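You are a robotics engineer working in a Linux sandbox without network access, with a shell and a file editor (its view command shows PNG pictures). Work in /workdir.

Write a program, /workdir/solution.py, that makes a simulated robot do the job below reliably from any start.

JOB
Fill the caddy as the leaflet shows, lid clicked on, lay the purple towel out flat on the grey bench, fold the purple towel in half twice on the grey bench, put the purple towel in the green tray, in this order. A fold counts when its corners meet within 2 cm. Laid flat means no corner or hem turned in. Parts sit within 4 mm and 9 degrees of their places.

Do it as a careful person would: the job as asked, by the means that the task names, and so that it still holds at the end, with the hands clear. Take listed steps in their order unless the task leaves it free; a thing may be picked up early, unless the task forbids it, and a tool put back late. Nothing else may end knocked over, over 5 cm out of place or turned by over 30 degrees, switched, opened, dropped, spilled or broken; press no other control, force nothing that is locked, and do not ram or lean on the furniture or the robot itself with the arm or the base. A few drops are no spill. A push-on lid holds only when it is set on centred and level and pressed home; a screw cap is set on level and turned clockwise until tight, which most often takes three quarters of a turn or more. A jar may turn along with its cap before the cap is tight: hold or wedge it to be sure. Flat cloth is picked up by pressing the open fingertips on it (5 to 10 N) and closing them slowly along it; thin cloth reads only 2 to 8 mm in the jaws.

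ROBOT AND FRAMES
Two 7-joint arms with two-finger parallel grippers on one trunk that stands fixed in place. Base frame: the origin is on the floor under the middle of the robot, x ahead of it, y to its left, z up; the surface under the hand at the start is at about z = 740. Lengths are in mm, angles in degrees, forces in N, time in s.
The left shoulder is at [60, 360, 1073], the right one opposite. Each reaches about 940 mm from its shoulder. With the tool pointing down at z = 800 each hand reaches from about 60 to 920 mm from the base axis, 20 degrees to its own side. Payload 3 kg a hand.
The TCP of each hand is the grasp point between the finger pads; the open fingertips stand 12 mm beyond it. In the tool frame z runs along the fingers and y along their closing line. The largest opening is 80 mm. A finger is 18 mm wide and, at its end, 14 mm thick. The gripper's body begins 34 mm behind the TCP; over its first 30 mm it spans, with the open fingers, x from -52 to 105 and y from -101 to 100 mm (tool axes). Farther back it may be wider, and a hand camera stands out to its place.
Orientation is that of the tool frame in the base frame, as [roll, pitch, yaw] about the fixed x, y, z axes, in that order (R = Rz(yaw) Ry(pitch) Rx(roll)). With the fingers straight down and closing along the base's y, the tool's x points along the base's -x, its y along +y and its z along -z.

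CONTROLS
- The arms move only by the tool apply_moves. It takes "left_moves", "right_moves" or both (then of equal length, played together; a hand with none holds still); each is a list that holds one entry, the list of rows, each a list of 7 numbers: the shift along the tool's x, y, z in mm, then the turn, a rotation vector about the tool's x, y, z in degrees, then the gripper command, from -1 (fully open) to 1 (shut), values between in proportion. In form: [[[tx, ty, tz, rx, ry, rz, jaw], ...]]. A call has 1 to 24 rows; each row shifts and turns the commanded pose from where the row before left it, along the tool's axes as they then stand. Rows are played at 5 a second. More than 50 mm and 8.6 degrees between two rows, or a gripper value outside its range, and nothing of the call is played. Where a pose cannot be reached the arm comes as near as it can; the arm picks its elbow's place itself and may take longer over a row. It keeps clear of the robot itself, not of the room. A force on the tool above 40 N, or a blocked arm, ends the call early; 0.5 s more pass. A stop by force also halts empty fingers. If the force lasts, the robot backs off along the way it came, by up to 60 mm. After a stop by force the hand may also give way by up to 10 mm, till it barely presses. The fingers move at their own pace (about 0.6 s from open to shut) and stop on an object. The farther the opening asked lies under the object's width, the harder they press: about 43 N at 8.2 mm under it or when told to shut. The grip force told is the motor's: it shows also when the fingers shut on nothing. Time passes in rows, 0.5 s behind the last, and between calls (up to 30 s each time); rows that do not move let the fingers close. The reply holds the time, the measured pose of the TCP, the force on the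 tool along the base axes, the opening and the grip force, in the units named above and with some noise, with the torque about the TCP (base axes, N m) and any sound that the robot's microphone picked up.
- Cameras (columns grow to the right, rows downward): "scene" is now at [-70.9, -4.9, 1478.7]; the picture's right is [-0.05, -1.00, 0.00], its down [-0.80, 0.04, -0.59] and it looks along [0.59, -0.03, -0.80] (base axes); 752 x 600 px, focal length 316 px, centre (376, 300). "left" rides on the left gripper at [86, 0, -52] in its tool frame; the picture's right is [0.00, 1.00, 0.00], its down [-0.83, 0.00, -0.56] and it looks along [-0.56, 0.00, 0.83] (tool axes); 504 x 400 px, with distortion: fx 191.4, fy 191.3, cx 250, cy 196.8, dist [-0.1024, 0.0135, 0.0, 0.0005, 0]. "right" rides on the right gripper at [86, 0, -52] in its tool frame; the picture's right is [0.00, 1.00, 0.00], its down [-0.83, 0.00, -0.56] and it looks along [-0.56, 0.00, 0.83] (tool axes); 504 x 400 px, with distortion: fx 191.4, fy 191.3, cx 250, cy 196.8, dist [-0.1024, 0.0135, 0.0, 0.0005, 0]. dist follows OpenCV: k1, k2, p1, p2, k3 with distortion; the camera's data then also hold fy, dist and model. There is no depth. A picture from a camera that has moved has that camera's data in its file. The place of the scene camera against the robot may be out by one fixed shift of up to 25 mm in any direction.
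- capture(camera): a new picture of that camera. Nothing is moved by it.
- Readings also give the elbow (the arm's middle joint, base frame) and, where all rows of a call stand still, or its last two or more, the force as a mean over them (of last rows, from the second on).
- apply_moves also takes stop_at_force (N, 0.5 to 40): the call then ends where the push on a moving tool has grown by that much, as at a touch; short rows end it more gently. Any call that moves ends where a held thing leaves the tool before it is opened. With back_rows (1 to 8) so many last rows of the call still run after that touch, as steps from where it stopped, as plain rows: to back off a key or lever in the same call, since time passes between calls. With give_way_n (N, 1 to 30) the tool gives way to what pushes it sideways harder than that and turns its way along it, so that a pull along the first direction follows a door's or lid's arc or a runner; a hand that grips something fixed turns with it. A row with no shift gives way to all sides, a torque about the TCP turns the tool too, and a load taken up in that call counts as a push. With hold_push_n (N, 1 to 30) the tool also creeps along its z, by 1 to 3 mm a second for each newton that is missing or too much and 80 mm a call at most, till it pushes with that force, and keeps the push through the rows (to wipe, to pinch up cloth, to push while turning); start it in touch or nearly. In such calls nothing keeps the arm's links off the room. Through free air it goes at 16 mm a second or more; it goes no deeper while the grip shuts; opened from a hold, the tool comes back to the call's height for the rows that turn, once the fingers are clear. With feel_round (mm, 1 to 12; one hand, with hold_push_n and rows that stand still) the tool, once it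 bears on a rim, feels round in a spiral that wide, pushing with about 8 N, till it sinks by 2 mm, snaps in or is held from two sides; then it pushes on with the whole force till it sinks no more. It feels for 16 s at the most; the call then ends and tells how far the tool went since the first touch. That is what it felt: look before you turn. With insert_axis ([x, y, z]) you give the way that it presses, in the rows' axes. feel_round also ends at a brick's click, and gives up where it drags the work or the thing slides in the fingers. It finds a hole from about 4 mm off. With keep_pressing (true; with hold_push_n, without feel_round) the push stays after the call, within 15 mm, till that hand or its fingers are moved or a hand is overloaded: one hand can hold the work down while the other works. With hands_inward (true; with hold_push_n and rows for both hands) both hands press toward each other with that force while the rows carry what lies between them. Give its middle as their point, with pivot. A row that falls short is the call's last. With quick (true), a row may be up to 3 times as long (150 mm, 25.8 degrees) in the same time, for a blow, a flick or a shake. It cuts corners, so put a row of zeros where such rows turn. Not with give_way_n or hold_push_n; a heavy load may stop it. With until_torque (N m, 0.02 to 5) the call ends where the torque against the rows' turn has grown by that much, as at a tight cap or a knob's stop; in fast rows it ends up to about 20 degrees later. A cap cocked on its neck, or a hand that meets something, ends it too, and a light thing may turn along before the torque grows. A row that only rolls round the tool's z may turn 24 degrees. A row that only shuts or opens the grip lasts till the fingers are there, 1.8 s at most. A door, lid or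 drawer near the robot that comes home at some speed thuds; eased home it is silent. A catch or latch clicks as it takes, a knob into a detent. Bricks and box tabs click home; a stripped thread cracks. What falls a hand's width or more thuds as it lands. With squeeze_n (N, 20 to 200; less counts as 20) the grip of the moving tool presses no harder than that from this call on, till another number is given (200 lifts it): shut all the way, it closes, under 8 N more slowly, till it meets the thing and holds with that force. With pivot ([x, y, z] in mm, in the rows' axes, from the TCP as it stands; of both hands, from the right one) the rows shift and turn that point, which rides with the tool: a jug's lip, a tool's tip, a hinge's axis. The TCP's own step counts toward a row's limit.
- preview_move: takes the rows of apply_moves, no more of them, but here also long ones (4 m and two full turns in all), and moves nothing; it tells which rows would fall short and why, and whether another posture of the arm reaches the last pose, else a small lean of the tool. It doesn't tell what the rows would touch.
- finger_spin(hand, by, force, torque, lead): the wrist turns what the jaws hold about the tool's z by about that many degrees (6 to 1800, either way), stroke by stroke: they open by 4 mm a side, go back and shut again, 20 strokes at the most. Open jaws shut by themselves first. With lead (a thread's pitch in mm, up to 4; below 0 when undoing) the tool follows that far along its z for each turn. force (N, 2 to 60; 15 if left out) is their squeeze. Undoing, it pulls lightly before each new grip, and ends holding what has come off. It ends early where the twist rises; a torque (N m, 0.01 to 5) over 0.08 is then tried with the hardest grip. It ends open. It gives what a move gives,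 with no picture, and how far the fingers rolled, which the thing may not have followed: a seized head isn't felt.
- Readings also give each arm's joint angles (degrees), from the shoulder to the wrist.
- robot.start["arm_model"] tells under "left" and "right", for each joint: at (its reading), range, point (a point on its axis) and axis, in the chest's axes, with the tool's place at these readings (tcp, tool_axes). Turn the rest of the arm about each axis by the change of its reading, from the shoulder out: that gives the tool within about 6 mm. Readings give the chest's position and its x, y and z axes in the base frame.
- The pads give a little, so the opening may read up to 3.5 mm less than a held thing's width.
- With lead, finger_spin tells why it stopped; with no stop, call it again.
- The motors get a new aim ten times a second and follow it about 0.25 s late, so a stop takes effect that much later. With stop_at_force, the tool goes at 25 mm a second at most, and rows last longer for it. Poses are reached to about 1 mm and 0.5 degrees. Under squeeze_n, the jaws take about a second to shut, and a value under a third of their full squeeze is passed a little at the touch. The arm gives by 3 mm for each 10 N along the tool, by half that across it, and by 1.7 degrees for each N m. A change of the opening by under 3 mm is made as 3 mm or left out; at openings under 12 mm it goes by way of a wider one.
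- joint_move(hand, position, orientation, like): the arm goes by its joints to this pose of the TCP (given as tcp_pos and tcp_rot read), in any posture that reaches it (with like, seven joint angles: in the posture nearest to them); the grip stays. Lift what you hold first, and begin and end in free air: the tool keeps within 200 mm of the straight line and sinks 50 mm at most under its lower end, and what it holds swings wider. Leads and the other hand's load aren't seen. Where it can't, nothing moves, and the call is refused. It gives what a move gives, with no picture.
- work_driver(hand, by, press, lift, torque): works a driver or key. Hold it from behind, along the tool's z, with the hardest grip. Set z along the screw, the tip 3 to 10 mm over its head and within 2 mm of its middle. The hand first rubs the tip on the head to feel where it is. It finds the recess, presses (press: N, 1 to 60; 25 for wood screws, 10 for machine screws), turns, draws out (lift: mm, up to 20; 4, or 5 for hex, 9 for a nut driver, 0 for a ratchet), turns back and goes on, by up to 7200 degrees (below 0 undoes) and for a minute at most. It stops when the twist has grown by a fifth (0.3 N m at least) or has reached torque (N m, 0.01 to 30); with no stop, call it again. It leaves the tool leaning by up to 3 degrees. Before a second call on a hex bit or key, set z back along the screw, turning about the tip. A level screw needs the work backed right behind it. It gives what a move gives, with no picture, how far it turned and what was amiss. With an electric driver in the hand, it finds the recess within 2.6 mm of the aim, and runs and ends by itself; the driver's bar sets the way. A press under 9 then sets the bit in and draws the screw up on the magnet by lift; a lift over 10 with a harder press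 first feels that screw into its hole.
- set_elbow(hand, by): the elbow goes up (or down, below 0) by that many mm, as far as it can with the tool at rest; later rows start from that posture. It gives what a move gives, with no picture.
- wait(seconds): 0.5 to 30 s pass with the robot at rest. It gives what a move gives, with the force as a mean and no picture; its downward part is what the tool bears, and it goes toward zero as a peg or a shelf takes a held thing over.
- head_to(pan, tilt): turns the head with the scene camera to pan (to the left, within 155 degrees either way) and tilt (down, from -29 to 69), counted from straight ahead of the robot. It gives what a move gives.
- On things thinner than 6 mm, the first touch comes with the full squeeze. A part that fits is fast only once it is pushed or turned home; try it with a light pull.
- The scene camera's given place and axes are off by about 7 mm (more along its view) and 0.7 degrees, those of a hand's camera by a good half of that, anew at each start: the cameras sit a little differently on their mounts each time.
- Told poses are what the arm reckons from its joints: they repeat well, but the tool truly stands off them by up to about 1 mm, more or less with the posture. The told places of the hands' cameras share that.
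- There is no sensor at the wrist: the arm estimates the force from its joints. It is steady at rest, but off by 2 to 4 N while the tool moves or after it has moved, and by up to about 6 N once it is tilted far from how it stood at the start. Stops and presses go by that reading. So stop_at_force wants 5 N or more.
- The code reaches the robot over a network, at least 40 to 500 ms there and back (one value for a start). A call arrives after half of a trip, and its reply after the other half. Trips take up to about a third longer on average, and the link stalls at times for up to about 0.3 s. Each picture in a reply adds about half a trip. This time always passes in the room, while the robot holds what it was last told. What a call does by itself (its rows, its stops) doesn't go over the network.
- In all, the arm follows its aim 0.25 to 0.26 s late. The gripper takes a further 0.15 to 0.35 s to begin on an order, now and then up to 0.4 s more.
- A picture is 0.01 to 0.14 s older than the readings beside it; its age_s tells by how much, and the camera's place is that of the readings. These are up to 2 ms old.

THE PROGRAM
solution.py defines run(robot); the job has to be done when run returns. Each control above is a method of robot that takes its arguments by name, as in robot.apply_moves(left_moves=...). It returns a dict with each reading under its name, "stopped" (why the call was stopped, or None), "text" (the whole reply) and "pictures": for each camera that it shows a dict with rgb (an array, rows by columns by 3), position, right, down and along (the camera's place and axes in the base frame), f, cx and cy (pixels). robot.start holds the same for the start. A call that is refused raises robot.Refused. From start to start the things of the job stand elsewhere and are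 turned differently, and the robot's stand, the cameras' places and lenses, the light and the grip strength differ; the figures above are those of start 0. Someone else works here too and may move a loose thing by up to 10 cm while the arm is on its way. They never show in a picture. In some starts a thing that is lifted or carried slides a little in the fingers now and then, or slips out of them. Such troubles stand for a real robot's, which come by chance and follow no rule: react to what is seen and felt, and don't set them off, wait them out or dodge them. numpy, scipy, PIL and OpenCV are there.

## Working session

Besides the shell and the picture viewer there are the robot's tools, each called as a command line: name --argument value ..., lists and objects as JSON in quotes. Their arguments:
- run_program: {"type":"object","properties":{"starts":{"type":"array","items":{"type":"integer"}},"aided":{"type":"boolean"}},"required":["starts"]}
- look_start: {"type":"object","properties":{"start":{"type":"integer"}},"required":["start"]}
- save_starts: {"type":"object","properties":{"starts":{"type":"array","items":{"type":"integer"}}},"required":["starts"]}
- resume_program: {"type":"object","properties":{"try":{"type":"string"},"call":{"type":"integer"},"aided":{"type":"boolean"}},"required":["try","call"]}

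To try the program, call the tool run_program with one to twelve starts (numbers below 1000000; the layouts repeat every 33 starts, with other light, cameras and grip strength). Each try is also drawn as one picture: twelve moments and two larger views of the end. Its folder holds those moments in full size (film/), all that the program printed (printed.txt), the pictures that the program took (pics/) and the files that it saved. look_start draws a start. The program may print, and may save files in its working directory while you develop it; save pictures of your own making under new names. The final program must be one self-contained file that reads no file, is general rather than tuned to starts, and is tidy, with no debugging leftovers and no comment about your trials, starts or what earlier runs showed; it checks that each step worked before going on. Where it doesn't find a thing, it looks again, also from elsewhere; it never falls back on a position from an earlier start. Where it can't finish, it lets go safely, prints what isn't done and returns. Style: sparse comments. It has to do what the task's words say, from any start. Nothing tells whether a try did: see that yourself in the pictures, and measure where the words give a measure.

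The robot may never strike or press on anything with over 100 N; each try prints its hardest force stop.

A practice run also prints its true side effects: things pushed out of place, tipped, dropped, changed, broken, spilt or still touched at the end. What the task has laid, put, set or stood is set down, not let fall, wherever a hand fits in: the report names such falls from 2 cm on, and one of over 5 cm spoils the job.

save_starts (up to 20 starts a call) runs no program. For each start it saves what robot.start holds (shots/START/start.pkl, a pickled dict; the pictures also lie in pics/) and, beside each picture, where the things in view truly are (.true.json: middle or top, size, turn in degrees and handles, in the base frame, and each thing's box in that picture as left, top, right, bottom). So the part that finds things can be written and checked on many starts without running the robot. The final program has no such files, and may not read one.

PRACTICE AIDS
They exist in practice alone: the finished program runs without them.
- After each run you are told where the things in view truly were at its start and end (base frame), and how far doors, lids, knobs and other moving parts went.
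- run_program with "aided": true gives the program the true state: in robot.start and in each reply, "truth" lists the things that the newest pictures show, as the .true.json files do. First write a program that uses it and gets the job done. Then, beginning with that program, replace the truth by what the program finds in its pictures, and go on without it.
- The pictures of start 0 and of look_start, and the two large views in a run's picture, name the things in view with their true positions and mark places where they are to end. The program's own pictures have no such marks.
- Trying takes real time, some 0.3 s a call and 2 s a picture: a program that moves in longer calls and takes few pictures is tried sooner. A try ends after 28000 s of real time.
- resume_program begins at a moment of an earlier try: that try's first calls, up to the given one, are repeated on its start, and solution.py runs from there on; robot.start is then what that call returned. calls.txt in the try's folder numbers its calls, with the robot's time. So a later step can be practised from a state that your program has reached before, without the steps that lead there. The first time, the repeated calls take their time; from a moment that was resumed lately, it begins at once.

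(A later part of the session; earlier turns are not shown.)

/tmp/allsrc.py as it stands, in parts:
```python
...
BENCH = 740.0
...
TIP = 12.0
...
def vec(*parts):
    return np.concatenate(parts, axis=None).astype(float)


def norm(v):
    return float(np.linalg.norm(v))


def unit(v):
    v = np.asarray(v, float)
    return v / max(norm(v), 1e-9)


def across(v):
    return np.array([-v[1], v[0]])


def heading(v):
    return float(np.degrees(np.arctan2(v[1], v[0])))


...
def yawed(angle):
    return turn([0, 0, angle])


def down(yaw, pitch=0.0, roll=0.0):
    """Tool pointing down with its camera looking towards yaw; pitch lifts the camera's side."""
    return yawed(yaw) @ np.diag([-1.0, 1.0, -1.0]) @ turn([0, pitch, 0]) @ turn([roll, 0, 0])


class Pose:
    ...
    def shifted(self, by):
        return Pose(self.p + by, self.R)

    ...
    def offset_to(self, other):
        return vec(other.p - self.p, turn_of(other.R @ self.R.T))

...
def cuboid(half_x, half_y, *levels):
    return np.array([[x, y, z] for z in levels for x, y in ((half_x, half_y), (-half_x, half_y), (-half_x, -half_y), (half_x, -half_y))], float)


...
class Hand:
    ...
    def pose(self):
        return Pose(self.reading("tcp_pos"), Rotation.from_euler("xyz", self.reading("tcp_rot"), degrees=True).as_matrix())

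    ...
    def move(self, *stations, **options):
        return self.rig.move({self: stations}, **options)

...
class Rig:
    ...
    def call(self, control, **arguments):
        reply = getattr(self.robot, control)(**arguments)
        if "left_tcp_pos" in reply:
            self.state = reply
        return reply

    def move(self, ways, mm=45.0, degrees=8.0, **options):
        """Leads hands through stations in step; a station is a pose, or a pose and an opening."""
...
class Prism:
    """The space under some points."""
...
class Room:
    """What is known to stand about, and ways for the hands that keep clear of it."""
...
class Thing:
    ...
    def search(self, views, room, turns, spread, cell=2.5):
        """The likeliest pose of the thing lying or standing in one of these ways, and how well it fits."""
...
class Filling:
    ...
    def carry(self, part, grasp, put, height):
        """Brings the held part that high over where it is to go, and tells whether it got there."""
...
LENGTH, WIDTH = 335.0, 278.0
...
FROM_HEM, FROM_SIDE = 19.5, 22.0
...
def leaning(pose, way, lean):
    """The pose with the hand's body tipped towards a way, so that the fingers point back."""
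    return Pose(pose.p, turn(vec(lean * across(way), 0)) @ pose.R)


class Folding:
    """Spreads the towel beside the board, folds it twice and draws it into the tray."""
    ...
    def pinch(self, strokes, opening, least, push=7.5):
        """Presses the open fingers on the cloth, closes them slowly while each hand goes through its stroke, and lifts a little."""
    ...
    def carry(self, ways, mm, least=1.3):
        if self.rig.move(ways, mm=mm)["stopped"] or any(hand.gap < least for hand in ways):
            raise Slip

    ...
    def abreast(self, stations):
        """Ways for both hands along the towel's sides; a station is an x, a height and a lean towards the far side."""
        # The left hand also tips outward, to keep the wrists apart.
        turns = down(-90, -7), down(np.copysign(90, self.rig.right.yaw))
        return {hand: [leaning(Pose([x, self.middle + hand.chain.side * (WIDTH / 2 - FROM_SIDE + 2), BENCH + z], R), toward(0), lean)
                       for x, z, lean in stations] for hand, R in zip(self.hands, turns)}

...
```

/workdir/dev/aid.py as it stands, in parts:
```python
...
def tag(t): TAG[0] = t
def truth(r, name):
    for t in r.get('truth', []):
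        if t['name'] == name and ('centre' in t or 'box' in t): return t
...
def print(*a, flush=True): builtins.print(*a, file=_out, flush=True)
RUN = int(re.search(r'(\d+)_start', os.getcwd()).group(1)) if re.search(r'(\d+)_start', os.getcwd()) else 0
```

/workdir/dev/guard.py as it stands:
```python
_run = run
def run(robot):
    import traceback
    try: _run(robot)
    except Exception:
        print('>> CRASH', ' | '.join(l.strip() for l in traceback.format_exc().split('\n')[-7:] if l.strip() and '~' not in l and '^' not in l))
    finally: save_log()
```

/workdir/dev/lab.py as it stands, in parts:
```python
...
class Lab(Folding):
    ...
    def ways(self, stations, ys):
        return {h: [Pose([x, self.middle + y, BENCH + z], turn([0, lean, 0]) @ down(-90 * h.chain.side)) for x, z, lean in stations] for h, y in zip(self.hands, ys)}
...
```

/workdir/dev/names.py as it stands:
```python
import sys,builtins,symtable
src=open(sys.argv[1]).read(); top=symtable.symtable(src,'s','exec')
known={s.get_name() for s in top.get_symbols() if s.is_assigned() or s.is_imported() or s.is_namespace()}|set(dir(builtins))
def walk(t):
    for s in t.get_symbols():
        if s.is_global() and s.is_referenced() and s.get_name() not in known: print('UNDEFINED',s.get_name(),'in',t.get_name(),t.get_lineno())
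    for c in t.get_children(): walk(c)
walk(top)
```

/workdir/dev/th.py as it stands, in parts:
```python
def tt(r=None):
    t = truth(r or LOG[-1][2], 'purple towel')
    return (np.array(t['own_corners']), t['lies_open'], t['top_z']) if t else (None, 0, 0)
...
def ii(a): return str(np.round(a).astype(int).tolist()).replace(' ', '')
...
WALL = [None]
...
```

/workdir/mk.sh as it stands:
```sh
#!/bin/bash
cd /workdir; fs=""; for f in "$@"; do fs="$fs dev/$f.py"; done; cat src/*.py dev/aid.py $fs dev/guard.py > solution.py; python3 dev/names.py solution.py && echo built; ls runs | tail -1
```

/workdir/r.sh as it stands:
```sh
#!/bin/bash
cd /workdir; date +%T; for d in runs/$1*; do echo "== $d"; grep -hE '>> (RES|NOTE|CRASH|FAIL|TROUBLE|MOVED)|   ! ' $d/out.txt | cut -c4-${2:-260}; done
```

```bash
cd /workdir; cat > dev/xq.py <<'E'
def quick(robot):
    rig = Rig(robot); room = Room(rig); r = rig.call('capture', camera='scene'); c = truth(r, 'wooden caddy')
    C = Pose([*c['centre'][:2], 748], yawed(c['yaw'] + 90)); board = C * Pose([-105, 0, 0]); room.wall = board.p[1] - 290
    room.floors['board'] = Prism(board(cuboid(165, 120, 0))); room.floors['caddy'] = Prism(C(cuboid(50, 105, 0, 28)))
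    T = Folding(rig, room); WALL[0] = room; tag('x'); return T
def cs(T):
    """true corners, ordered by own index A,B,C,D"""
    c = tt(T.rig.state)[0]
    if c is None: c = tt(T.rig.call('capture', camera='scene'))[0]
    return c[[1, 2, 3, 0]]
def strip_s(c): return 'R%s L%s' % (ii((c[1] - c[0])[:2]), ii((c[2] - c[3])[:2]))
def pack_s(c): c = c[:, :2]; return 'B%s C%s D%s =%.0f' % (*[ii(p - c[0]) for p in c[1:]], max(norm(p - q) for p in c for q in c))
def var(): return VARS[RUN - R0]
def vs(v): return str(v).replace("'", '').replace(' ', '')
E
cat > dev/x6.py <<'E'
def fold1s(T, depth=26, side=18, opening=38, leans=(6, 10), level=9, push=7.5, stop=17, z=34, lean=10, tip=7, s=-12, out=(25, 15), jx=0, jy=0):
    c = cs(T); P = c[:, :2]; o = np.argsort(P[:, 0]); n, f = o[:2], o[2:]; n = n[np.argsort(-P[n, 1])]; f = f[np.argsort(-P[f, 1])]
    ahead = unit(P[f].mean(0) - P[n].mean(0)); left = across(ahead); yaw = heading(ahead); strokes = {}; ways = {}
    for hand, i, j in zip(T.hands, f, n):
        k = hand.chain.side; edge = P[i] - k * side * left + jx * ahead + jy * left
        upright = Pose(vec(edge - depth * ahead, BENCH + level), down(yaw - 90)); sg = np.sign(upright.R[:2, 1] @ -ahead)
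        strokes[hand] = [leaning(upright, ahead, l) * Pose([0, -sg * w / 2, -TIP]) for l, w in zip(leans, (opening, 3))]
        goal = P[j] - k * side * left + s * left; R = down(yaw - 90, -tip * (k > 0))
        ways[hand] = [leaning(Pose(vec(goal + (edge - goal) * (on / 335), BENCH + h), R), -ahead, l)
                      for on, h, l in ((255, 100, 0), (167, 135, 0), (80, 105, 0), (stop + 18, z + 25, lean * .7), (stop, z, lean))]
    T.steady = True; T.pinch(strokes, opening, 1.5, push)
    def rel(): c = cs(T); return ' '.join(ii(c[i] - h.pose.p) for h, i in zip(T.hands, f))
    msg = 'gaps %s lifted %s' % ([h.gap for h in T.hands], rel())
    T.carry(ways, 25); msg += ' held %s err %s' % (rel(), [round(norm(h.pose.offset_to(h.aim)[:3])) for h in T.hands])
    T.rig.move({h: [(h.aim, 35)] * 3 + [h.aim.shifted(vec(-out[0] * ahead, out[1])), h.aim.shifted(vec(-out[0] * ahead, 80))] for h in T.hands}, mm=15)
    e = cs(T); A = np.array([ahead, left])
    return msg + ' END L%s R%s drift %s z%s top %d' % (*[ii(A @ (e[i] - e[j])[:2]) for i, j in zip(f, n)], ii([A @ (e[j] - c[j])[:2] for j in n]), ii(e[f, 2] - 740), tt(T.rig.state)[2] - 740)
def run(robot):
    T = quick(robot); print('>> RES', vs(var()), fold1s(T, **var()))
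E
cat > dev/vars.py <<'E'
R0 = 55
VARS = [dict(), dict(depth=20), dict(depth=32, stop=23)]
E
./mk.sh vars th xq x6
```

```text
built
054_start5
```

resume_program --try "053_start34" --call 38 --aided true

```text
start 34: the program ran to its end; ended at 96 s after 10 calls; force stops 1, the hardest at 40 N; side effects: none; picture: runs/055_start34/film.png
truly, at the start (base frame, mm): hand cream jar middle [460.0, -186.0, 765.0], turned -140.0 degrees; nail oil bottle middle [390.0, -272.0, 781.0], turned 7.0 degrees; sanding block middle [296.0, -214.0, 760.0], turned -22.0 degrees; nail file middle [316.0, -275.0, 805.0], turned -90.0 degrees; cuticle stick middle [317.0, -312.0, 805.0], turned -90.0 degrees; dotting pen middle [318.0, -352.0, 806.0], turned -90.0 degrees; dusting brush middle [474.0, -287.0, 787.0], turned 163.0 degrees; cream jar lid middle [388.0, -213.0, 754.0], turned -90.0 degrees; purple towel middle [444.0, 48.0, 754.0], its own corners [[460.0, 60.0, 743.0], [557.0, -28.0, 746.0], [390.0, -109.0, 743.0], [325.0, 146.0, 743.0]], 48% lying open; grey bench top [648.0, 52.0, 740.0], turned -90.0 degrees; green tray top [421.0, 373.0, 744.0], turned -103.0 degrees; wooden caddy middle [558.0, -253.0, 762.0], turned -90.0 degrees; caddy work board middle [453.0, -253.0, 755.0], turned -90.0 degrees; caddy leaflet middle [795.0, 15.0, 873.0], turned -105.0 degrees; green tray middle [421.0, 373.0, 749.0], turned -103.0 degrees; pink t-shirt middle [762.0, 486.0, 775.0], its own corners (two of the hem, then the upper outer ends) [[786.0, 426.0, 741.0], [739.0, 476.0, 741.0], [772.0, 593.0, 741.0], [800.0, 510.0, 741.0]], the middle of its top edge [783.0, 502.0, 817.0], 17% lying open
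truly, at the end (base frame, mm): hand cream jar middle [460.0, -186.0, 765.0], turned -140.0 degrees; nail oil bottle middle [390.0, -272.0, 781.0], turned 7.0 degrees; sanding block middle [296.0, -214.0, 760.0], turned -22.0 degrees; nail file middle [316.0, -275.0, 805.0], turned -90.0 degrees; cuticle stick middle [317.0, -312.0, 805.0], turned -90.0 degrees; dotting pen middle [318.0, -352.0, 806.0], turned -90.0 degrees; dusting brush middle [474.0, -287.0, 787.0], turned 163.0 degrees; cream jar lid middle [388.0, -213.0, 754.0], turned -90.0 degrees; purple towel middle [345.0, 32.0, 746.0], its own corners [[248.0, 154.0, 743.0], [267.0, -113.0, 758.0], [284.0, -104.0, 743.0], [272.0, 173.0, 745.0]], 54% lying open; grey bench top [648.0, 52.0, 740.0], turned -90.0 degrees; green tray top [421.0, 373.0, 744.0], turned -103.0 degrees; caddy work board middle [453.0, -253.0, 755.0], turned -90.0 degrees; green tray middle [421.0, 373.0, 749.0], turned -103.0 degrees; wooden caddy middle [558.0, -253.0, 762.0], turned -90.0 degrees
```

```bash
cd /workdir; ./r.sh 055
```

```text
06:58:12
== runs/055_start34
! stopped in row 4 (right hand): the force on the tool passed its limit at 40 N (the readings are from after the stop)
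RES {} gaps [4.8, 4.4] lifted [-3,14,-12] [0,-15,-15] held [2,12,-14] [5,-15,-14] err [3, 2] END L[-25,-17] R[-18,-8] drift [[13,5],[9,-3]] z[3,18] top 18
```

```bash
cd /workdir; cat runs/055_start34/out.txt | cut -c1-290
```

```text
#2 x pinch apply  t=74.3  | r p[525.4, 37.3, 1000.2] f[0, -1, -1] gap 38.2 gf 0 q[39, 24, -3, 93, 13, 79, 32] e-233 real 145
     live [[596,195,743],[611,-83,744],[275,-102,743],[259,167,743]] 747.0
#3 x pinch apply  t=77.5  | r p[604.3, -64.7, 838.9] f[0, 0, 1] gap 38.2 gf 0 q[45, 34, -18, 106, 18, 47, 102] e-206 real 150
     live [[596,195,743],[611,-83,744],[275,-102,743],[259,167,743]] 747.0
#4 x pinch apply  t=78.7  | l p[429.0, 340.7, 1039.8] f[-3, 0, -1] gap 38.0 gf 0 q[-7, -30, 10, 153, 6, 57, -2] e335 real 151
     live [[596,195,743],[611,-83,744],[275,-102,743],[259,167,743]] 747.0
#5 x pinch apply  t=81.8  | l p[591.4, 176.2, 838.4] f[-1, 1, 0] gap 38.0 gf 0 q[4, 26, 15, 120, -7, 40, -63] e324 real 156
     live [[596,195,743],[611,-83,744],[275,-102,743],[259,167,743]] 747.0
#6 x pinch apply  t=83.4 STOP | l p[591.8, 176.3, 765.2] f[0, -1, -1] gap 38.0 gf 0 q[5, 36, 13, 118, -10, 33, -62] e318 | r p[605.0, -63.8, 764.3] f[0, 0, 0] gap 38.2 gf 0 q[43, 43, -15, 104, 21, 41, 100] e-190 real 160
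   ! stopped in row 4 (right hand): the force on the tool passed its limit at 40 N (the readings are from after the stop)
     live [[596,195,743],[611,-83,744],[275,-102,743],[259,167,743]] 747.0
#7 x pinch apply {'hold_push_n': 7.5} t=87.2  | l p[574.4, 174.3, 755.1] f[1, -4, 7] gap 4.8 gf 6 q[5, 36, 14, 119, -9, 35, -62] e320 | r p[586.8, -64.8, 756.9] f[1, 1, 8] gap 4.6 gf 10 q[42, 43, -14, 105, 21, 44, 100] e-191 real 173
     live [[572,189,743],[586,-80,742],[287,-105,743],[271,172,743]] 757.0
#8 x pinch apply  t=88.4  | l p[572.8, 175.0, 785.6] f[0, -4, 0] gap 4.8 gf 6 q[4, 32, 15, 120, -8, 38, -63] e324 | r p[586.0, -66.4, 787.1] f[-2, 2, 0] gap 4.4 gf 10 q[43, 39, -16, 106, 20, 46, 101] e-198 real 178
     live [[570,189,774],[586,-81,772],[287,-105,743],[271,172,743]] 785.0
GAPS x pinch [4.8, 4.4]
#9 x apply  t=92.4  | l p[277.2, 140.5, 771.7] f[0, 0, 1] gap 4.8 gf 5 q[33, 20, 22, 172, 30, -24, -63] e237 | r p[292.0, -95.8, 772.6] f[-2, 0, 1] gap 4.2 gf 9 q[78, 20, -10, 159, 63, -6, 91] e-182 real 193
     live [[279,153,758],[297,-111,759],[284,-104,743],[272,172,744]] 772.0
#10 x apply  t=96.0  | l p[252.9, 138.4, 851.2] f[1, -1, -1] gap 34.8 gf 0 q[0, -20, 76, 174, 77, 12, -87] e280 | r p[267.9, -96.9, 851.9] f[0, 0, 2] gap 35.1 gf 0 q[164, 39, -88, 165, 73, 31, 94] e-224 real 203
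     live [[248,154,743],[267,-113,758],[284,-104,743],[272,173,745]] 758.0
>> RES {} gaps [4.8, 4.4] lifted [-3,14,-12] [0,-15,-15] held [2,12,-14] [5,-15,-14] err [3, 2] END L[-25,-17] R[-18,-8] drift [[13,5],[9,-3]] z[3,18] top 18
```

View /workdir/runs/055_start34/film.png

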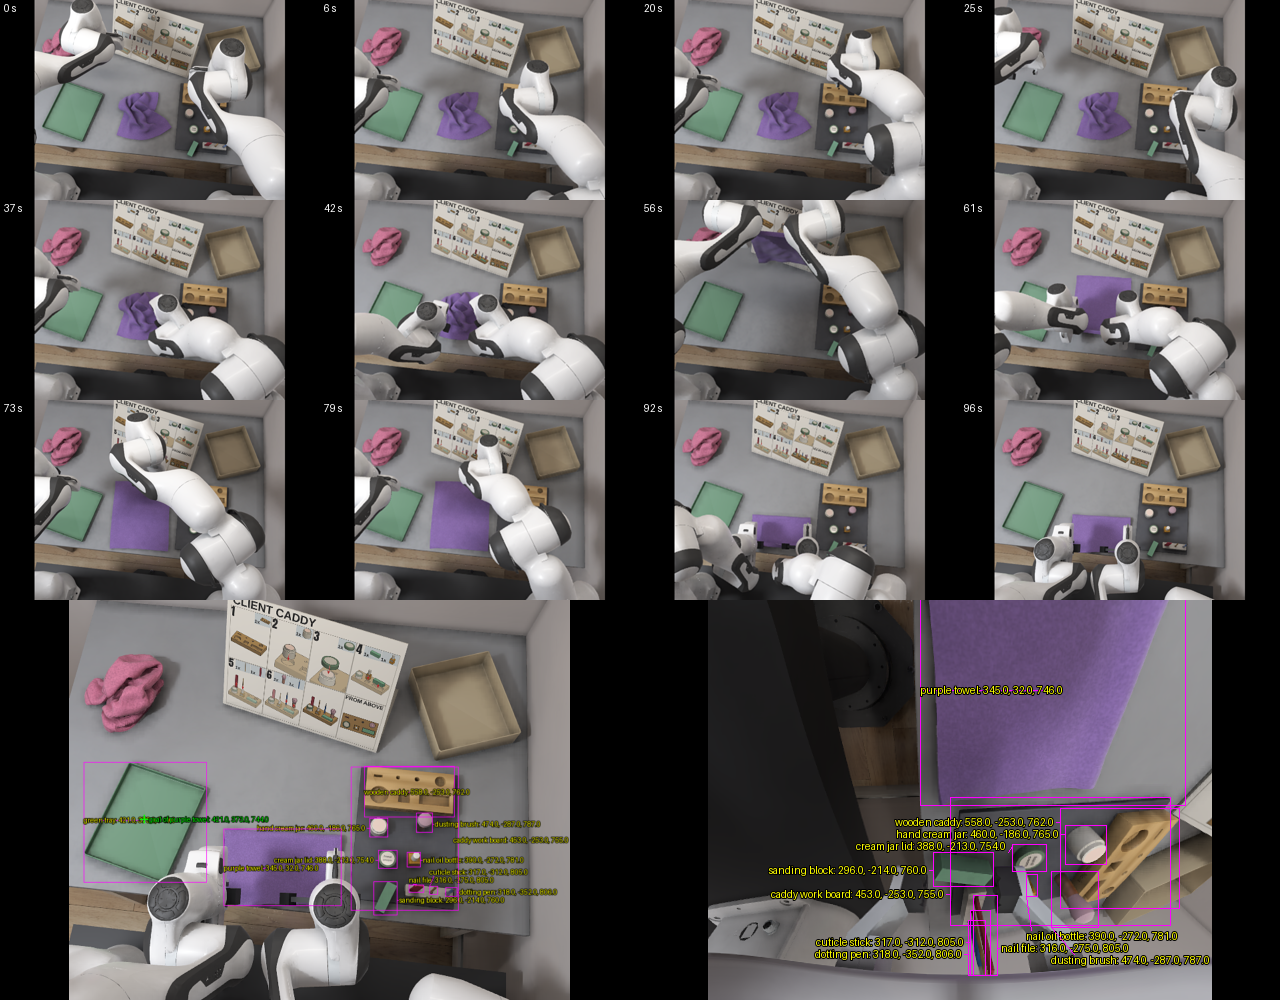

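```bash
cd /workdir/dev; cat > hg.py <<'E'
import glob,re,sys,numpy as np
for p in sys.argv[1].split(','):
 for d in sorted(glob.glob('/workdir/runs/%s*'%p)):
    L=open(d+'/out.txt').read().split('\n'); seq=[]
    for i,l in enumerate(L):
        if l.startswith('#') and 'fold_across' in l and 'pinch' not in l and i+1<len(L) and 'live' in L[i+1]:
            c=np.array(eval(L[i+1].split()[1]))[[1,2,3,0]]; seq.append(c)
        m=re.search(r'STRIP right (\S+) left (\S+)',l)
        if m and seq:
            f=lambda c:'R%s L%s'%((c[1]-c[0]).tolist(),(c[2]-c[3]).tolist())
            print(d.split('/')[-1],'hang',f(seq[0]).replace(', ',','),'held',f(seq[1]).replace(', ',','),'END',m[1],m[2]); seq=[]
E
python3 hg.py 043,044,045,046,049,050,054
```

```text
043_start1 hang R[-5,-9,20] L[-12,-9,13] held R[12,-8,3] L[3,-9,6] END [12,-7] [3,-10]
043_start10 hang R[-12,-12,28] L[-14,-10,15] held R[14,-10,0] L[5,-13,6] END [13,-10] [5,-13]
043_start2 hang R[-12,-9,19] L[-14,-7,15] held R[10,-6,2] L[4,-8,6] END [9,-6] [4,-8]
043_start5 hang R[-13,-12,20] L[-8,-10,13] held R[6,-8,3] L[3,-7,6] END [6,-8] [3,-7]
044_start22 hang R[-17,-13,37] L[-5,-10,18] held R[27,-11,2] L[9,-12,6] END [29,-10] [9,-11]
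044_start24 hang R[-9,-9,19] L[-17,-12,13] held R[10,-8,-1] L[-5,-12,6] END [10,-7] [-4,-11]
044_start31 hang R[-14,-11,20] L[-10,-6,16] held R[4,-6,4] L[1,-5,6] END [4,-6] [1,-5]
044_start32 hang R[3,-10,18] L[-13,-11,10] held R[12,-10,-1] L[-1,-12,6] END [12,-10] [-1,-12]
044_start9 hang R[-10,-19,26] L[-8,-13,15] held R[13,-15,2] L[1,-13,6] END [13,-15] [1,-13]
045_start13 hang R[-17,-6,37] L[-7,-2,34] held R[27,-5,2] L[23,-1,6] END [26,-6] [23,-2]
045_start15 hang R[-13,-6,38] L[-7,0,34] held R[28,-1,5] L[29,-3,6] END [28,-1] [29,-3]
045_start5 hang R[-11,-12,35] L[-6,-10,19] held R[25,-10,3] L[13,-10,6] END [25,-9] [13,-10]
046_start34 hang R[-22,-10,25] L[-13,-11,16] held R[10,-7,2] L[4,-12,6] END [10,-7] [4,-11]
046_start43 hang R[-14,-2,4] L[-14,-1,1] held R[-7,-2,4] L[-9,-2,4] END [-8,-2] [-8,-2]
046_start50 hang R[-15,-6,5] L[-7,-3,2] held R[-12,-4,2] L[-14,-4,0] END [-12,-4] [-15,-4]
046_start52 hang R[-17,9,3] L[-16,6,24] held R[-8,11,5] L[10,6,4] END [-10,10] [10,7]
046_start53 hang R[-14,-1,3] L[-22,0,2] held R[-11,-2,3] L[-13,-2,2] END [-10,-3] [-12,-1]
046_start55 hang R[-13,2,3] L[-11,3,20] held R[-13,5,2] L[7,4,4] END [-13,5] [6,4]
049_start133 hang R[-16,-14,16] L[-7,-9,-1] held R[-4,-11,3] L[-18,-12,0] END [1,-12] [-17,-11]
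049_start133 hang R[-10,-4,17] L[-3,-5,18] held R[3,-1,6] L[11,-5,6] END [2,-2] [10,-5]
049_start133 hang R[-2,-6,17] L[3,-10,15] held R[11,-6,0] L[12,-10,6] END [11,-6] [11,-10]
049_start142 hang R[-13,-9,18] L[-8,-8,20] held R[8,-7,4] L[8,-8,6] END [8,-7] [7,-8]
049_start149 hang R[-4,-6,16] L[-15,-6,20] held R[9,-7,1] L[10,-5,6] END [9,-7] [10,-6]
050_start22 hang R[-12,-6,19] L[-11,-3,23] held R[4,-1,6] L[13,-1,6] END [4,-2] [13,-1]
050_start24 hang R[-13,-9,19] L[-9,-5,22] held R[8,-6,5] L[14,-5,6] END [9,-7] [14,-5]
050_start5 hang R[-16,-7,19] L[-5,-3,22] held R[6,-4,5] L[11,-4,6] END [7,-4] [11,-4]
054_start22 hang R[-16,-16,21] L[-6,-10,23] held R[4,-14,1] L[-14,-16,0] END [3,-14] [-10,-14]
054_start22 hang R[-14,-13,16] L[-3,-13,20] held R[-4,-13,4] L[7,-12,5] END [-3,-15] [7,-13]
054_start24 hang R[-20,-20,22] L[-6,-16,19] held R[-7,-18,0] L[-15,-19,0] END [10,-24] [-18,-25]
054_start5 hang R[-24,-19,21] L[-7,-14,19] held R[-10,-18,0] L[-17,-19,0] END [-8,-17] [-16,-19]
```

```bash
cd /workdir; cat > dev/x7.py <<'E'
def hang(T, e=-8.3, o=45, jy=0):
    c = cs(T); P = c[:, :2]; od = np.argsort(P[:, 0]); n, f = od[:2], od[2:]; n = n[np.argsort(-P[n, 1])]; f = f[np.argsort(-P[f, 1])]
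    ahead = unit(P[f].mean(0) - P[n].mean(0)); left = across(ahead); strokes = {}
    T.middle = max(P[:, 1].mean(), T.middle)
    for hand, i, j in zip(T.hands, f, n):
        strokes[hand] = [Pose(vec((P[i] + P[j]) / 2 - hand.chain.side * (FROM_SIDE - 1) * left + e * ahead + jy * left, BENCH + 19), down(heading(ahead) - 90))] * 2
    T.steady = True; T.pinch(strokes, o, 3.0)
def s3(T): c = cs(T); return 'R%s L%s' % (ii(c[1] - c[0]), ii(c[2] - c[3]))
def fold1(T, phi=6, back=(), z=26, **k):
    hang(T, **k); x = T.near + 25
    def ab(st, phi=phi): return {h: [Pose(p.p, yawed(phi) @ p.R) for p in w] for h, w in T.abreast([(x + a, z, l) for a, z, l in st]).items()}
    T.carry(ab([(LENGTH / 2 - 25, 190, 0), (0, 190, 15)]), 20); s = 'hang ' + s3(T)
    T.carry(ab([(15, 168, 15), (60, 140, 15), (160, 62, 22), (180, z, 22)]), 15); s += ' held ' + strip_s(cs(T)); a = 180
    for b in back:
        a = 180 - b; T.carry(ab([(a, z, 22)]), 4); s += ' | %d: %s Ax%d' % (b, strip_s(cs(T)), cs(T)[0, 0])
    T.rig.move({hand: [(hand.aim, opening) for opening in (13, 21, 30, 30, 30)] for hand in T.hands})
    T.rig.move(ab([(a + 35, 28, 22), (a + 40, 75, 22), (a + 25, 150, 10)]), mm=12)
    return s + ' END %s top %d' % (strip_s(cs(T)), tt(T.rig.state)[2] - 740)
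def run(robot):
    T = quick(robot); print('>> RES', vs(var()), fold1(T, **var()))
E
cat > dev/vars.py <<'E'
R0 = 56
VARS = [dict(phi=6, back=(5, 10, 15, 20, 25, 30)), dict(phi=6, back=(5, 10, 15, 20, 25, 30), z=45)]
E
./mk.sh vars th xq x7
```

```text
built
055_start34
```

resume_program --try "053_start34" --call 38 --aided true

```text
start 34: the program ran to its end; ended at 112 s after 18 calls; force stops 0; side effects: none; picture: runs/056_start34/film.png
truly, at the start (base frame, mm): hand cream jar middle [460.0, -186.0, 765.0], turned -140.0 degrees; nail oil bottle middle [390.0, -272.0, 781.0], turned 7.0 degrees; sanding block middle [296.0, -214.0, 760.0], turned -22.0 degrees; nail file middle [316.0, -275.0, 805.0], turned -90.0 degrees; cuticle stick middle [317.0, -312.0, 805.0], turned -90.0 degrees; dotting pen middle [318.0, -352.0, 806.0], turned -90.0 degrees; dusting brush middle [474.0, -287.0, 787.0], turned 163.0 degrees; cream jar lid middle [388.0, -213.0, 754.0], turned -90.0 degrees; purple towel middle [444.0, 48.0, 754.0], its own corners [[460.0, 60.0, 743.0], [557.0, -28.0, 746.0], [390.0, -109.0, 743.0], [325.0, 146.0, 743.0]], 48% lying open; grey bench top [648.0, 52.0, 740.0], turned -90.0 degrees; green tray top [421.0, 373.0, 744.0], turned -103.0 degrees; wooden caddy middle [558.0, -253.0, 762.0], turned -90.0 degrees; caddy work board middle [453.0, -253.0, 755.0], turned -90.0 degrees; caddy leaflet middle [795.0, 15.0, 873.0], turned -105.0 degrees; green tray middle [421.0, 373.0, 749.0], turned -103.0 degrees; pink t-shirt middle [762.0, 486.0, 775.0], its own corners (two of the hem, then the upper outer ends) [[786.0, 426.0, 741.0], [739.0, 476.0, 741.0], [772.0, 593.0, 741.0], [800.0, 510.0, 741.0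]], the middle of its top edge [783.0, 502.0, 817.0], 17% lying open
truly, at the end (base frame, mm): hand cream jar middle [460.0, -186.0, 765.0], turned -140.0 degrees; nail oil bottle middle [390.0, -272.0, 781.0], turned 7.0 degrees; sanding block middle [296.0, -214.0, 760.0], turned -22.0 degrees; nail file middle [316.0, -275.0, 805.0], turned -90.0 degrees; cuticle stick middle [317.0, -312.0, 805.0], turned -90.0 degrees; dotting pen middle [318.0, -352.0, 806.0], turned -90.0 degrees; dusting brush middle [474.0, -287.0, 787.0], turned 163.0 degrees; cream jar lid middle [388.0, -213.0, 754.0], turned -90.0 degrees; purple towel middle [407.0, 43.0, 747.0], its own corners [[318.0, 178.0, 744.0], [337.0, -99.0, 744.0], [344.0, -100.0, 749.0], [330.0, 177.0, 749.0]], 51% lying open; grey bench top [648.0, 52.0, 740.0], turned -90.0 degrees; green tray top [421.0, 373.0, 744.0], turned -103.0 degrees; wooden caddy middle [558.0, -253.0, 762.0], turned -90.0 degrees; caddy work board middle [453.0, -253.0, 755.0], turned -90.0 degrees; green tray middle [421.0, 373.0, 749.0], turned -103.0 degrees; caddy leaflet middle [795.0, 15.0, 873.0], turned -105.0 degrees; pink t-shirt middle [762.0, 486.0, 775.0], its own corners (two of the hem, then the upper outer ends) [[786.0, 426.0, 741.0], [739.0, 476.0, 741.0], [772.0, 593.0, 741.0], [800.0, 510.0, 741.0]], the middle of its top edge [783.0, 502.0, 817.0], 17% lying open
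```

```bash
cd /workdir; ./r.sh 056 400; grep -o 'real [0-9]*' runs/056*/out.txt | tail -1
```

```text
07:02:31
== runs/056_start34
RES {phi:6,back:(5,10,15,20,25,30)} hang R[-15,-6,17] L[-2,-3,18] held R[7,-2] L[13,-2] | 5: R[7,-2] L[13,-2] Ax352 | 10: R[7,-2] L[12,-2] Ax351 | 15: R[7,-2] L[13,-2] Ax349 | 20: R[7,-1] L[13,-2] Ax344 | 25: R[7,-2] L[13,-2] Ax341 | 30: R[7,-2] L[13,-2] Ax338 END R[7,-1] L[12,-1] top 22
real 144
```

```bash
cd /workdir; python3 - <<'E'
s=open('dev/x7.py').read()
s=s.replace("def hang(T, e=-8.3, o=45, jy=0):","def hang(T, e=-8.3, o=45, jy=0, phi=7):").replace("down(heading(ahead) - 90)","down(heading(ahead) - 90 - phi)")
a=s.index('def fold1'); b=s.index('def run')
s=s[:a]+'''PATHS = dict(neg=[(2, 165, 15), (8, 145, 15), (35, 120, 8), (100, 76, -10), (150, 40, -22), (175, 30, -22)],
             base=[(15, 168, 15), (60, 140, 15), (160, 62, 22), (180, 26, 22)])
def fold1(T, path='neg', **k):
    hang(T, **k); x = T.near + 25; P = PATHS[path]
    def ab(st): return T.abreast([(x + a, z, l) for a, z, l in st])
    T.carry(ab([(LENGTH / 2 - 25, 190, 0), (0, 190, 15)]), 20); s = 'hang ' + s3(T); a = P[-1][0]
    if path == 'neg':
        T.carry(ab(P[:-2]), 15); s += ' | ' + strip_s(cs(T)) + ' Ax%d' % cs(T)[0, 0]; T.carry(ab(P[-2:-1]), 15); s += ' | ' + strip_s(cs(T)) + ' Ax%d' % cs(T)[0, 0]; P = P[-1:]
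    T.carry(ab(P), 15); s += ' held ' + strip_s(cs(T)) + ' Ax%d' % cs(T)[0, 0]
    if path == 'neg': a -= 2; T.carry(ab([(a, 26, 22)]), 15); s += ' back ' + strip_s(cs(T)) + ' Ax%d' % cs(T)[0, 0]
    T.rig.move({hand: [(hand.aim, opening) for opening in (13, 21, 30, 30, 30)] for hand in T.hands})
    T.rig.move(ab([(a + 35, 28, 22), (a + 40, 75, 22), (a + 25, 150, 10)]), mm=12)
    return s + ' END %s top %d' % (strip_s(cs(T)), tt(T.rig.state)[2] - 740)
'''+s[b:]
open('dev/x7.py','w').write(s)
E
cat > dev/vars.py <<'E'
R0 = 57
VARS = [dict(), dict(path='base')]
E
./mk.sh vars th xq x7
```

```text
built
056_start34
```

resume_program --try "053_start34" --call 38 --aided true

```text
start 34: the program ran to its end; ended at 108 s after 17 calls; force stops 0; side effects: none; picture: runs/057_start34/film.png
truly, at the start (base frame, mm): hand cream jar middle [460.0, -186.0, 765.0], turned -140.0 degrees; nail oil bottle middle [390.0, -272.0, 781.0], turned 7.0 degrees; sanding block middle [296.0, -214.0, 760.0], turned -22.0 degrees; nail file middle [316.0, -275.0, 805.0], turned -90.0 degrees; cuticle stick middle [317.0, -312.0, 805.0], turned -90.0 degrees; dotting pen middle [318.0, -352.0, 806.0], turned -90.0 degrees; dusting brush middle [474.0, -287.0, 787.0], turned 163.0 degrees; cream jar lid middle [388.0, -213.0, 754.0], turned -90.0 degrees; purple towel middle [444.0, 48.0, 754.0], its own corners [[460.0, 60.0, 743.0], [557.0, -28.0, 746.0], [390.0, -109.0, 743.0], [325.0, 146.0, 743.0]], 48% lying open; grey bench top [648.0, 52.0, 740.0], turned -90.0 degrees; green tray top [421.0, 373.0, 744.0], turned -103.0 degrees; wooden caddy middle [558.0, -253.0, 762.0], turned -90.0 degrees; caddy work board middle [453.0, -253.0, 755.0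], turned -90.0 degrees; caddy leaflet middle [795.0, 15.0, 873.0], turned -105.0 degrees; green tray middle [421.0, 373.0, 749.0], turned -103.0 degrees; pink t-shirt middle [762.0, 486.0, 775.0], its own corners (two of the hem, then the upper outer ends) [[786.0, 426.0, 741.0], [739.0, 476.0, 741.0], [772.0, 593.0, 741.0], [800.0, 510.0, 741.0]], the middle of its top edge [783.0, 502.0, 817.0], 17% lying open
truly, at the end (base frame, mm): hand cream jar middle [460.0, -186.0, 765.0], turned -140.0 degrees; nail oil bottle middle [390.0, -272.0, 781.0], turned 7.0 degrees; sanding block middle [296.0, -214.0, 760.0], turned -22.0 degrees; nail file middle [316.0, -275.0, 805.0], turned -90.0 degrees; cuticle stick middle [317.0, -312.0, 805.0], turned -90.0 degrees; dotting pen middle [318.0, -352.0, 806.0], turned -90.0 degrees; dusting brush middle [474.0, -287.0, 787.0], turned 163.0 degrees; cream jar lid middle [388.0, -213.0, 754.0], turned -90.0 degrees; purple towel middle [470.0, 49.0, 746.0], its own corners [[392.0, 191.0, 743.0], [393.0, -87.0, 743.0], [395.0, -92.0, 748.0], [397.0, 186.0, 749.0]], 52% lying open; grey bench top [648.0, 52.0, 740.0], turned -90.0 degrees; green tray top [421.0, 373.0, 744.0], turned -103.0 degrees; wooden caddy middle [558.0, -253.0, 762.0], turned -90.0 degrees; caddy work board middle [453.0, -253.0, 755.0], turned -90.0 degrees; green tray middle [421.0, 373.0, 749.0], turned -103.0 degrees; caddy leaflet middle [795.0, 15.0, 873.0], turned -105.0 degrees; pink t-shirt middle [762.0, 486.0, 775.0], its own corners (two of the hem, then the upper outer ends) [[786.0, 426.0, 741.0], [739.0, 476.0, 741.0], [772.0, 593.0, 741.0], [800.0, 510.0, 741.0]], the middle of its top edge [783.0, 502.0, 817.0], 17% lying open
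```

```bash
cd /workdir; ./r.sh 057 400; grep -E '^#' runs/057*/out.txt | tail -8 | cut -c1-260
```

```text
07:06:20
== runs/057_start34
RES {} hang R[-11,-5,14] L[1,-5,19] | R[1,-4] L[3,-7] Ax319 | R[2,-4] L[4,-6] Ax360 held R[3,-4] L[6,-5] Ax377 back R[2,-5] L[5,-6] Ax369 END R[2,-5] L[5,-5] top 24
#10 x pinch apply  t=90.6  | l p[419.9, 159.4, 786.7] f[0, 0, 0] gap 4.2 gf 36 q[16, 16, 10, 152, -13, 12, -55] e300 | r p[432.8, -71.9, 786.9] f[-2, 0, 0] gap 4.2 gf 36 q[70, 25, -27, 140, 32, 21, 108] e-185 real 46
#11 x apply  t=94.3  | l p[317.4, 163.6, 929.5] f[-1, -2, 0] gap 4.0 gf 36 q[12, -21, 21, 162, 28, 51, -77] e340 | r p[317.2, -75.0, 930.1] f[0, 2, -1] gap 4.0 gf 36 q[150, 31, -105, 148, 44, 64, 101] e-220 real 64
#12 x apply  t=97.5  | l p[417.4, 164.1, 816.1] f[0, -3, -1] gap 3.8 gf 36 q[21, 11, 9, 160, 9, -3, -70] e296 | r p[417.3, -75.0, 816.2] f[-1, 4, 1] gap 3.6 gf 36 q[114, 40, -63, 143, 71, 28, 83] e-118 real 78
#13 x apply  t=99.1  | l p[467.1, 163.9, 779.3] f[-2, -1, 0] gap 3.6 gf 36 q[30, 26, 0, 154, 11, -23, -73] e255 | r p[467.2, -75.0, 779.6] f[-1, 4, 0] gap 3.6 gf 36 q[102, 49, -50, 134, 91, 15, 67] e-80 real 86
#14 x apply  t=100.1  | l p[491.6, 163.4, 769.8] f[-2, -3, 1] gap 3.6 gf 36 q[28, 29, 0, 150, 10, -22, -73] e254 | r p[492.3, -74.7, 770.2] f[-2, 4, 2] gap 3.6 gf 36 q[99, 53, -50, 130, 91, 17, 66] e-69 real 91
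#15 x apply  t=101.9  | l p[490.7, 164.3, 764.8] f[0, -3, 2] gap 3.6 gf 36 q[4, 31, 16, 128, 9, 41, -77] e323 | r p[490.9, -74.7, 765.1] f[0, 3, 1] gap 3.6 gf 36 q[80, 52, -52, 113, 57, 68, 84] e-94 real 100
#16 x apply  t=104.5  | l p[490.1, 164.2, 766.8] f[0, 0, 3] gap 29.3 gf 0 q[4, 30, 16, 128, 8, 42, -76] e321 | r p[490.2, -75.4, 766.2] f[-1, 0, 3] gap 29.4 gf 0 q[80, 52, -52, 114, 56, 68, 84] e-95 real 111
#17 x apply  t=107.9  | l p[515.0, 164.9, 889.1] f[-1, 0, -1] gap 29.4 gf 0 q[2, 12, 18, 133, 10, 43, -76] e327 | r p[515.4, -75.7, 888.8] f[-1, -1, 1] gap 29.6 gf 0 q[94, 41, -68, 120, 48, 64, 89] e-126 real 121
```

```bash
cd /workdir; python3 - <<'E'
s=open('dev/x7.py').read()
s=s.replace("def fold1(T, path='neg', **k):","def fold1(T, path='neg', tw=0, scan=(), **k):")
s=s.replace("    def ab(st): return T.abreast([(x + a, z, l) for a, z, l in st])\n","    def ab(st, tw=tw): return {h: [Pose(p.p, yawed(tw) @ p.R) for p in w] for h, w in T.abreast([(x + a, z, l) for a, z, l in st]).items()}\n")
s=s.replace("    if path == 'neg':\n        T.carry","    for t in scan: T.carry(ab([(0, 190, 15)], t), 20); s += ' t%d ' % t + s3(T)\n    if path == 'neg':\n        T.carry")
open('dev/x7.py','w').write(s)
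E
cat > dev/vars.py <<'E'
R0 = 58
VARS = [dict(phi=0, tw=-14, scan=(0, -25, -14)), dict(phi=11, jy=3)]
E
./mk.sh vars th xq x7
```

```text
built
057_start34
```

resume_program --try "053_start34" --call 38 --aided true

```text
start 34: the program ran to its end; ended at 120 s after 18 calls; force stops 0; side effects: none; picture: runs/058_start34/film.png
truly, at the start (base frame, mm): hand cream jar middle [460.0, -186.0, 765.0], turned -140.0 degrees; nail oil bottle middle [390.0, -272.0, 781.0], turned 7.0 degrees; sanding block middle [296.0, -214.0, 760.0], turned -22.0 degrees; nail file middle [316.0, -275.0, 805.0], turned -90.0 degrees; cuticle stick middle [317.0, -312.0, 805.0], turned -90.0 degrees; dotting pen middle [318.0, -352.0, 806.0], turned -90.0 degrees; dusting brush middle [474.0, -287.0, 787.0], turned 163.0 degrees; cream jar lid middle [388.0, -213.0, 754.0], turned -90.0 degrees; purple towel middle [444.0, 48.0, 754.0], its own corners [[460.0, 60.0, 743.0], [557.0, -28.0, 746.0], [390.0, -109.0, 743.0], [325.0, 146.0, 743.0]], 48% lying open; grey bench top [648.0, 52.0, 740.0], turned -90.0 degrees; green tray top [421.0, 373.0, 744.0], turned -103.0 degrees; wooden caddy middle [558.0, -253.0, 762.0], turned -90.0 degrees; caddy work board middle [453.0, -253.0, 755.0], turned -90.0 degrees; caddy leaflet middle [795.0, 15.0, 873.0], turned -105.0 degrees; green tray middle [421.0, 373.0, 749.0], turned -103.0 degrees; pink t-shirt middle [762.0, 486.0, 775.0], its own corners (two of the hem, then the upper outer ends) [[786.0, 426.0, 741.0], [739.0, 476.0, 741.0], [772.0, 593.0, 741.0], [800.0, 510.0, 741.0]], the middle of its top edge [783.0, 502.0, 817.0], 17% lying open
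truly, at the end (base frame, mm): hand cream jar middle [460.0, -186.0, 765.0], turned -140.0 degrees; nail oil bottle middle [390.0, -272.0, 781.0], turned 7.0 degrees; sanding block middle [296.0, -214.0, 760.0], turned -22.0 degrees; nail file middle [316.0, -275.0, 805.0], turned -90.0 degrees; cuticle stick middle [317.0, -312.0, 805.0], turned -90.0 degrees; dotting pen middle [318.0, -352.0, 806.0], turned -90.0 degrees; dusting brush middle [474.0, -287.0, 787.0], turned 163.0 degrees; cream jar lid middle [388.0, -213.0, 754.0], turned -90.0 degrees; purple towel middle [428.0, 42.0, 746.0], its own corners [[351.0, 176.0, 743.0], [369.0, -99.0, 743.0], [356.0, -105.0, 743.0], [331.0, 171.0, 743.0]], 52% lying open; grey bench top [648.0, 52.0, 740.0], turned -90.0 degrees; green tray top [421.0, 373.0, 744.0], turned -103.0 degrees; wooden caddy middle [558.0, -253.0, 762.0], turned -90.0 degrees; caddy work board middle [453.0, -253.0, 755.0], turned -90.0 degrees; green tray middle [421.0, 373.0, 749.0], turned -103.0 degrees; caddy leaflet middle [795.0, 15.0, 873.0], turned -105.0 degrees; pink t-shirt middle [762.0, 486.0, 775.0], its own corners (two of the hem, then the upper outer ends) [[786.0, 426.0, 741.0], [739.0, 476.0, 741.0], [772.0, 593.0, 741.0], [800.0, 510.0, 741.0]], the middle of its top edge [783.0, 502.0, 817.0], 17% lying open
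```

resume_program --try "053_start34" --call 38 --aided true

```text
start 34: the program ran to its end; ended at 109 s after 17 calls; force stops 0; side effects: none; picture: runs/059_start34/film.png
truly, at the start (base frame, mm): hand cream jar middle [460.0, -186.0, 765.0], turned -140.0 degrees; nail oil bottle middle [390.0, -272.0, 781.0], turned 7.0 degrees; sanding block middle [296.0, -214.0, 760.0], turned -22.0 degrees; nail file middle [316.0, -275.0, 805.0], turned -90.0 degrees; cuticle stick middle [317.0, -312.0, 805.0], turned -90.0 degrees; dotting pen middle [318.0, -352.0, 806.0], turned -90.0 degrees; dusting brush middle [474.0, -287.0, 787.0], turned 163.0 degrees; cream jar lid middle [388.0, -213.0, 754.0], turned -90.0 degrees; purple towel middle [444.0, 48.0, 754.0], its own corners [[460.0, 60.0, 743.0], [557.0, -28.0, 746.0], [390.0, -109.0, 743.0], [325.0, 146.0, 743.0]], 48% lying open; grey bench top [648.0, 52.0, 740.0], turned -90.0 degrees; green tray top [421.0, 373.0, 744.0], turned -103.0 degrees; wooden caddy middle [558.0, -253.0, 762.0], turned -90.0 degrees; caddy work board middle [453.0, -253.0, 755.0], turned -90.0 degrees; caddy leaflet middle [795.0, 15.0, 873.0], turned -105.0 degrees; green tray middle [421.0, 373.0, 749.0], turned -103.0 degrees; pink t-shirt middle [762.0, 486.0, 775.0], its own corners (two of the hem, then the upper outer ends) [[786.0, 426.0, 741.0], [739.0, 476.0, 741.0], [772.0, 593.0, 741.0], [800.0, 510.0, 741.0]], the middle of its top edge [783.0, 502.0, 817.0], 17% lying open
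truly, at the end (base frame, mm): hand cream jar middle [460.0, -186.0, 765.0], turned -140.0 degrees; nail oil bottle middle [390.0, -272.0, 781.0], turned 7.0 degrees; sanding block middle [296.0, -214.0, 760.0], turned -22.0 degrees; nail file middle [316.0, -275.0, 805.0], turned -90.0 degrees; cuticle stick middle [317.0, -312.0, 805.0], turned -90.0 degrees; dotting pen middle [318.0, -352.0, 806.0], turned -90.0 degrees; dusting brush middle [474.0, -287.0, 787.0], turned 163.0 degrees; cream jar lid middle [388.0, -213.0, 754.0], turned -90.0 degrees; purple towel middle [426.0, 39.0, 746.0], its own corners [[346.0, 182.0, 744.0], [354.0, -93.0, 743.0], [353.0, -110.0, 743.0], [341.0, 164.0, 748.0]], 53% lying open; grey bench top [648.0, 52.0, 740.0], turned -90.0 degrees; green tray top [421.0, 373.0, 744.0], turned -103.0 degrees; wooden caddy middle [558.0, -253.0, 762.0], turned -90.0 degrees; caddy work board middle [453.0, -253.0, 755.0], turned -90.0 degrees; green tray middle [421.0, 373.0, 749.0], turned -103.0 degrees; caddy leaflet middle [795.0, 15.0, 873.0], turned -105.0 degrees; pink t-shirt middle [762.0, 486.0, 775.0], its own corners (two of the hem, then the upper outer ends) [[786.0, 426.0, 741.0], [739.0, 476.0, 741.0], [772.0, 593.0, 741.0], [800.0, 510.0, 741.0]], the middle of its top edge [783.0, 502.0, 817.0], 17% lying open
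```

```bash
cd /workdir; ./r.sh 058 400; ./r.sh 059 400
```

```text
07:12:15
== runs/058_start34
RES {phi:0,tw:-14,scan:(0,-25,-14)} hang R[-8,-6,12] L[-6,-6,3] t0 R[-13,-8,10] L[-8,-7,3] t-25 R[-4,-4,12] L[-5,-4,3] t-14 R[-8,-6,11] L[-7,-5,3] | R[-18,-7] L[-33,-6] Ax323 | R[-14,-5] L[-22,-4] Ax349 held R[-13,-5] L[-21,-4] Ax369 back R[-13,-5] L[-20,-5] Ax369 END R[-13,-6] L[-20,-5] top 19
07:12:15
== runs/059_start34
RES {phi:11,jy:3} hang R[-14,-23,37] L[4,-21,15] | R[-13,-15] L[-5,-18] Ax317 | R[-6,-15] L[-4,-17] Ax346 held R[-1,-16] L[-4,-18] Ax365 back R[-2,-17] L[-4,-18] Ax355 END R[-1,-17] L[-5,-18] top 21
```

```bash
cd /workdir; for d in runs/03[0-9]*; do s=$(grep -hE '>> (SEE.*(STRIP|PACK)|RES)' $d/out.txt 2>/dev/null| sed -E 's/.*STRIP right (\S+) left (\S+).*/S\1\2/; s/.*PACK (B\S+) (C\S+) (D\S+).*spread ([0-9]+).*/\1\2\3=\4/' | uniq | tr '\n' ' ' | cut -c1-300); [ -n "$s" ] && echo "${d#runs/}: $s"; done; sed -n '/def take_corners/,/def lower_corners/p' dev/70_towel_v1.txt | cut -c1-200 | head -60
```

```text
035_start20: >> SEE #65 size [172. 290.] yaw 1.2 blunt 17 area 0.54 | STRIP right [ -6. -13.] left [-21. -21.] 0.52 760.0 >> SEE #80 size [173. 272.] yaw 0.3 blunt 15 area 0.49 | STRIP right [ -6. -13.] left [-28. -14.] 0.47 767.0 >> SEE #91 size [182. 178.] yaw 0.1 blunt 14 area 0.33 | PACK A0 B[ -5. -10.] C[ -
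035_start6: >> SEE #70 size [159. 303.] yaw 1.0 blunt 14 area 0.50 | STRIP right [ 13. -12.] left [ 15. -19.] 0.49 779.0 >> SEE #81 size [161. 162.] yaw 0.9 blunt 12 area 0.28 | PACK A0 B[  6. -12.] C[ 9. 12.] D[17. -7.] z[57.  3.  9. 51.] spread 24 0.25 797.0 >> SEE #99 size [154. 156.] yaw 0.4 blunt 16 area 0
036_start1: S[1,-5][-5,-13] B[1,-6]C[-2,-38]D[-2,-22]=38 B[3,6]C[0,-15]D[-4,2]=21 
036_start19: S[28,-7][-5,-25] B[8,-3]C[4,-22]D[5,-11]=22 B[-1,2]C[0,-19]D[-2,-4]=21 
036_start2: S[0,5][2,-8] B[1,4]C[3,53]D[7,72]=73 B[5,10]C[15,-31]D[9,-16]=41 
036_start5: S[19,-13][-2,-23] B[18,-15]C[8,-47]D[13,-45]=48 B[0,-9]C[7,-45]D[10,-36]=45 
    def take_corners(self, corners):
        grasps = {}
        for hand, (point, inward) in zip(self.hands, corners):
            ahead = inward + 45 * hand.chain.side
            along = ahead - 90 * hand.chain.side
            grasps[hand] = Pose(vec(point + FROM_HEM * toward(ahead) + FROM_SIDE * toward(along), BENCH + 19), down(along))
        self.pinch(grasps, 40, 7, 12)

    def by_corners(self, stations, mm, lean=0.0, shifts=(0.0, 0.0)):
        """Carries the held hem through stations of x and z."""
        ways = {}
        for hand, shift in zip(self.hands, shifts):
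            y = self.middle + hand.chain.side * (WIDTH / 2 - FROM_SIDE) + shift
            ways[hand] = [Pose([x, y, z], turn([0, lean, 0]) @ down(-90 * hand.chain.side)) for x, z in stations]
        self.carry(ways, mm)

    def drape(self, x, sense, length):
        """The way on which the hanging towel's lower hem brushes the bench near x and comes to trail behind."""
        return [(x + sense * on, HANGING - drop) for on, drop in ((0, 0), (15, 35), (65, 50), (length, length - 15))]

    def trail(self, hand):
        """Lays the towel down by the one corner that is held, so that its hems come into view."""
        side = hand.chain.side
        way = [(330, -30, 1160), (300, -15, 1110), (35, 115, BENCH + 22)]
        hand.move(*[Pose([self.near + x, self.middle + side * y, z], down(-60 * side)) for x, y, z in way], mm=25)
        self.let_go([hand], 45)

    def recover(self):
        """Sets down whatever the fingers still hold."""
        holding = [hand for hand in self.hands if hand.opening == 0 and hand.gap > 1.3]
        for hand in self.hands:
            if hand not in holding:
                hand.move((hand.aim.shifted(40 * UP), 45))
                self.room.park(hand)
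        if len(holding) == 1 and holding[0].aim.p[2] > BENCH + 130:
            self.trail(holding[0])
        elif holding:
            self.rig.move({hand: [hand.aim.at_height(BENCH + 40)] for hand in holding}, mm=20)
            self.let_go(holding, 45)

    # -------- the steps

    def lies_flat(self, towel):
        return np.abs(towel.size - [LENGTH, WIDTH]).max() < 9 and towel.bluntness() < 12 and area(towel.edge) > 0.96 * LENGTH * WIDTH

    def spread(self, towel):
        corners = towel.near_corners()
        if corners is None:
            return self.shake_out(towel)
        self.take_corners(corners)
        end = self.near + 34
        way = self.drape(end + 330, -1, 330)
        self.by_corners([(end + 130, HANGING), way[0]], 32)
        self.by_corners(way[1:], 20)
        self.rig.move({hand: [(hand.aim.at_height(BENCH + 17), opening) for opening in (0, 15, 30, 45)] for hand in self.hands})
        self.let_go(self.hands, 55)

    def shake_out(self, towel):
        """Where no hem lies open: draws the towel out by one corner, or by its nearest point."""
        tip = towel.edge[towel.edge[:, 0].argmin()]
```

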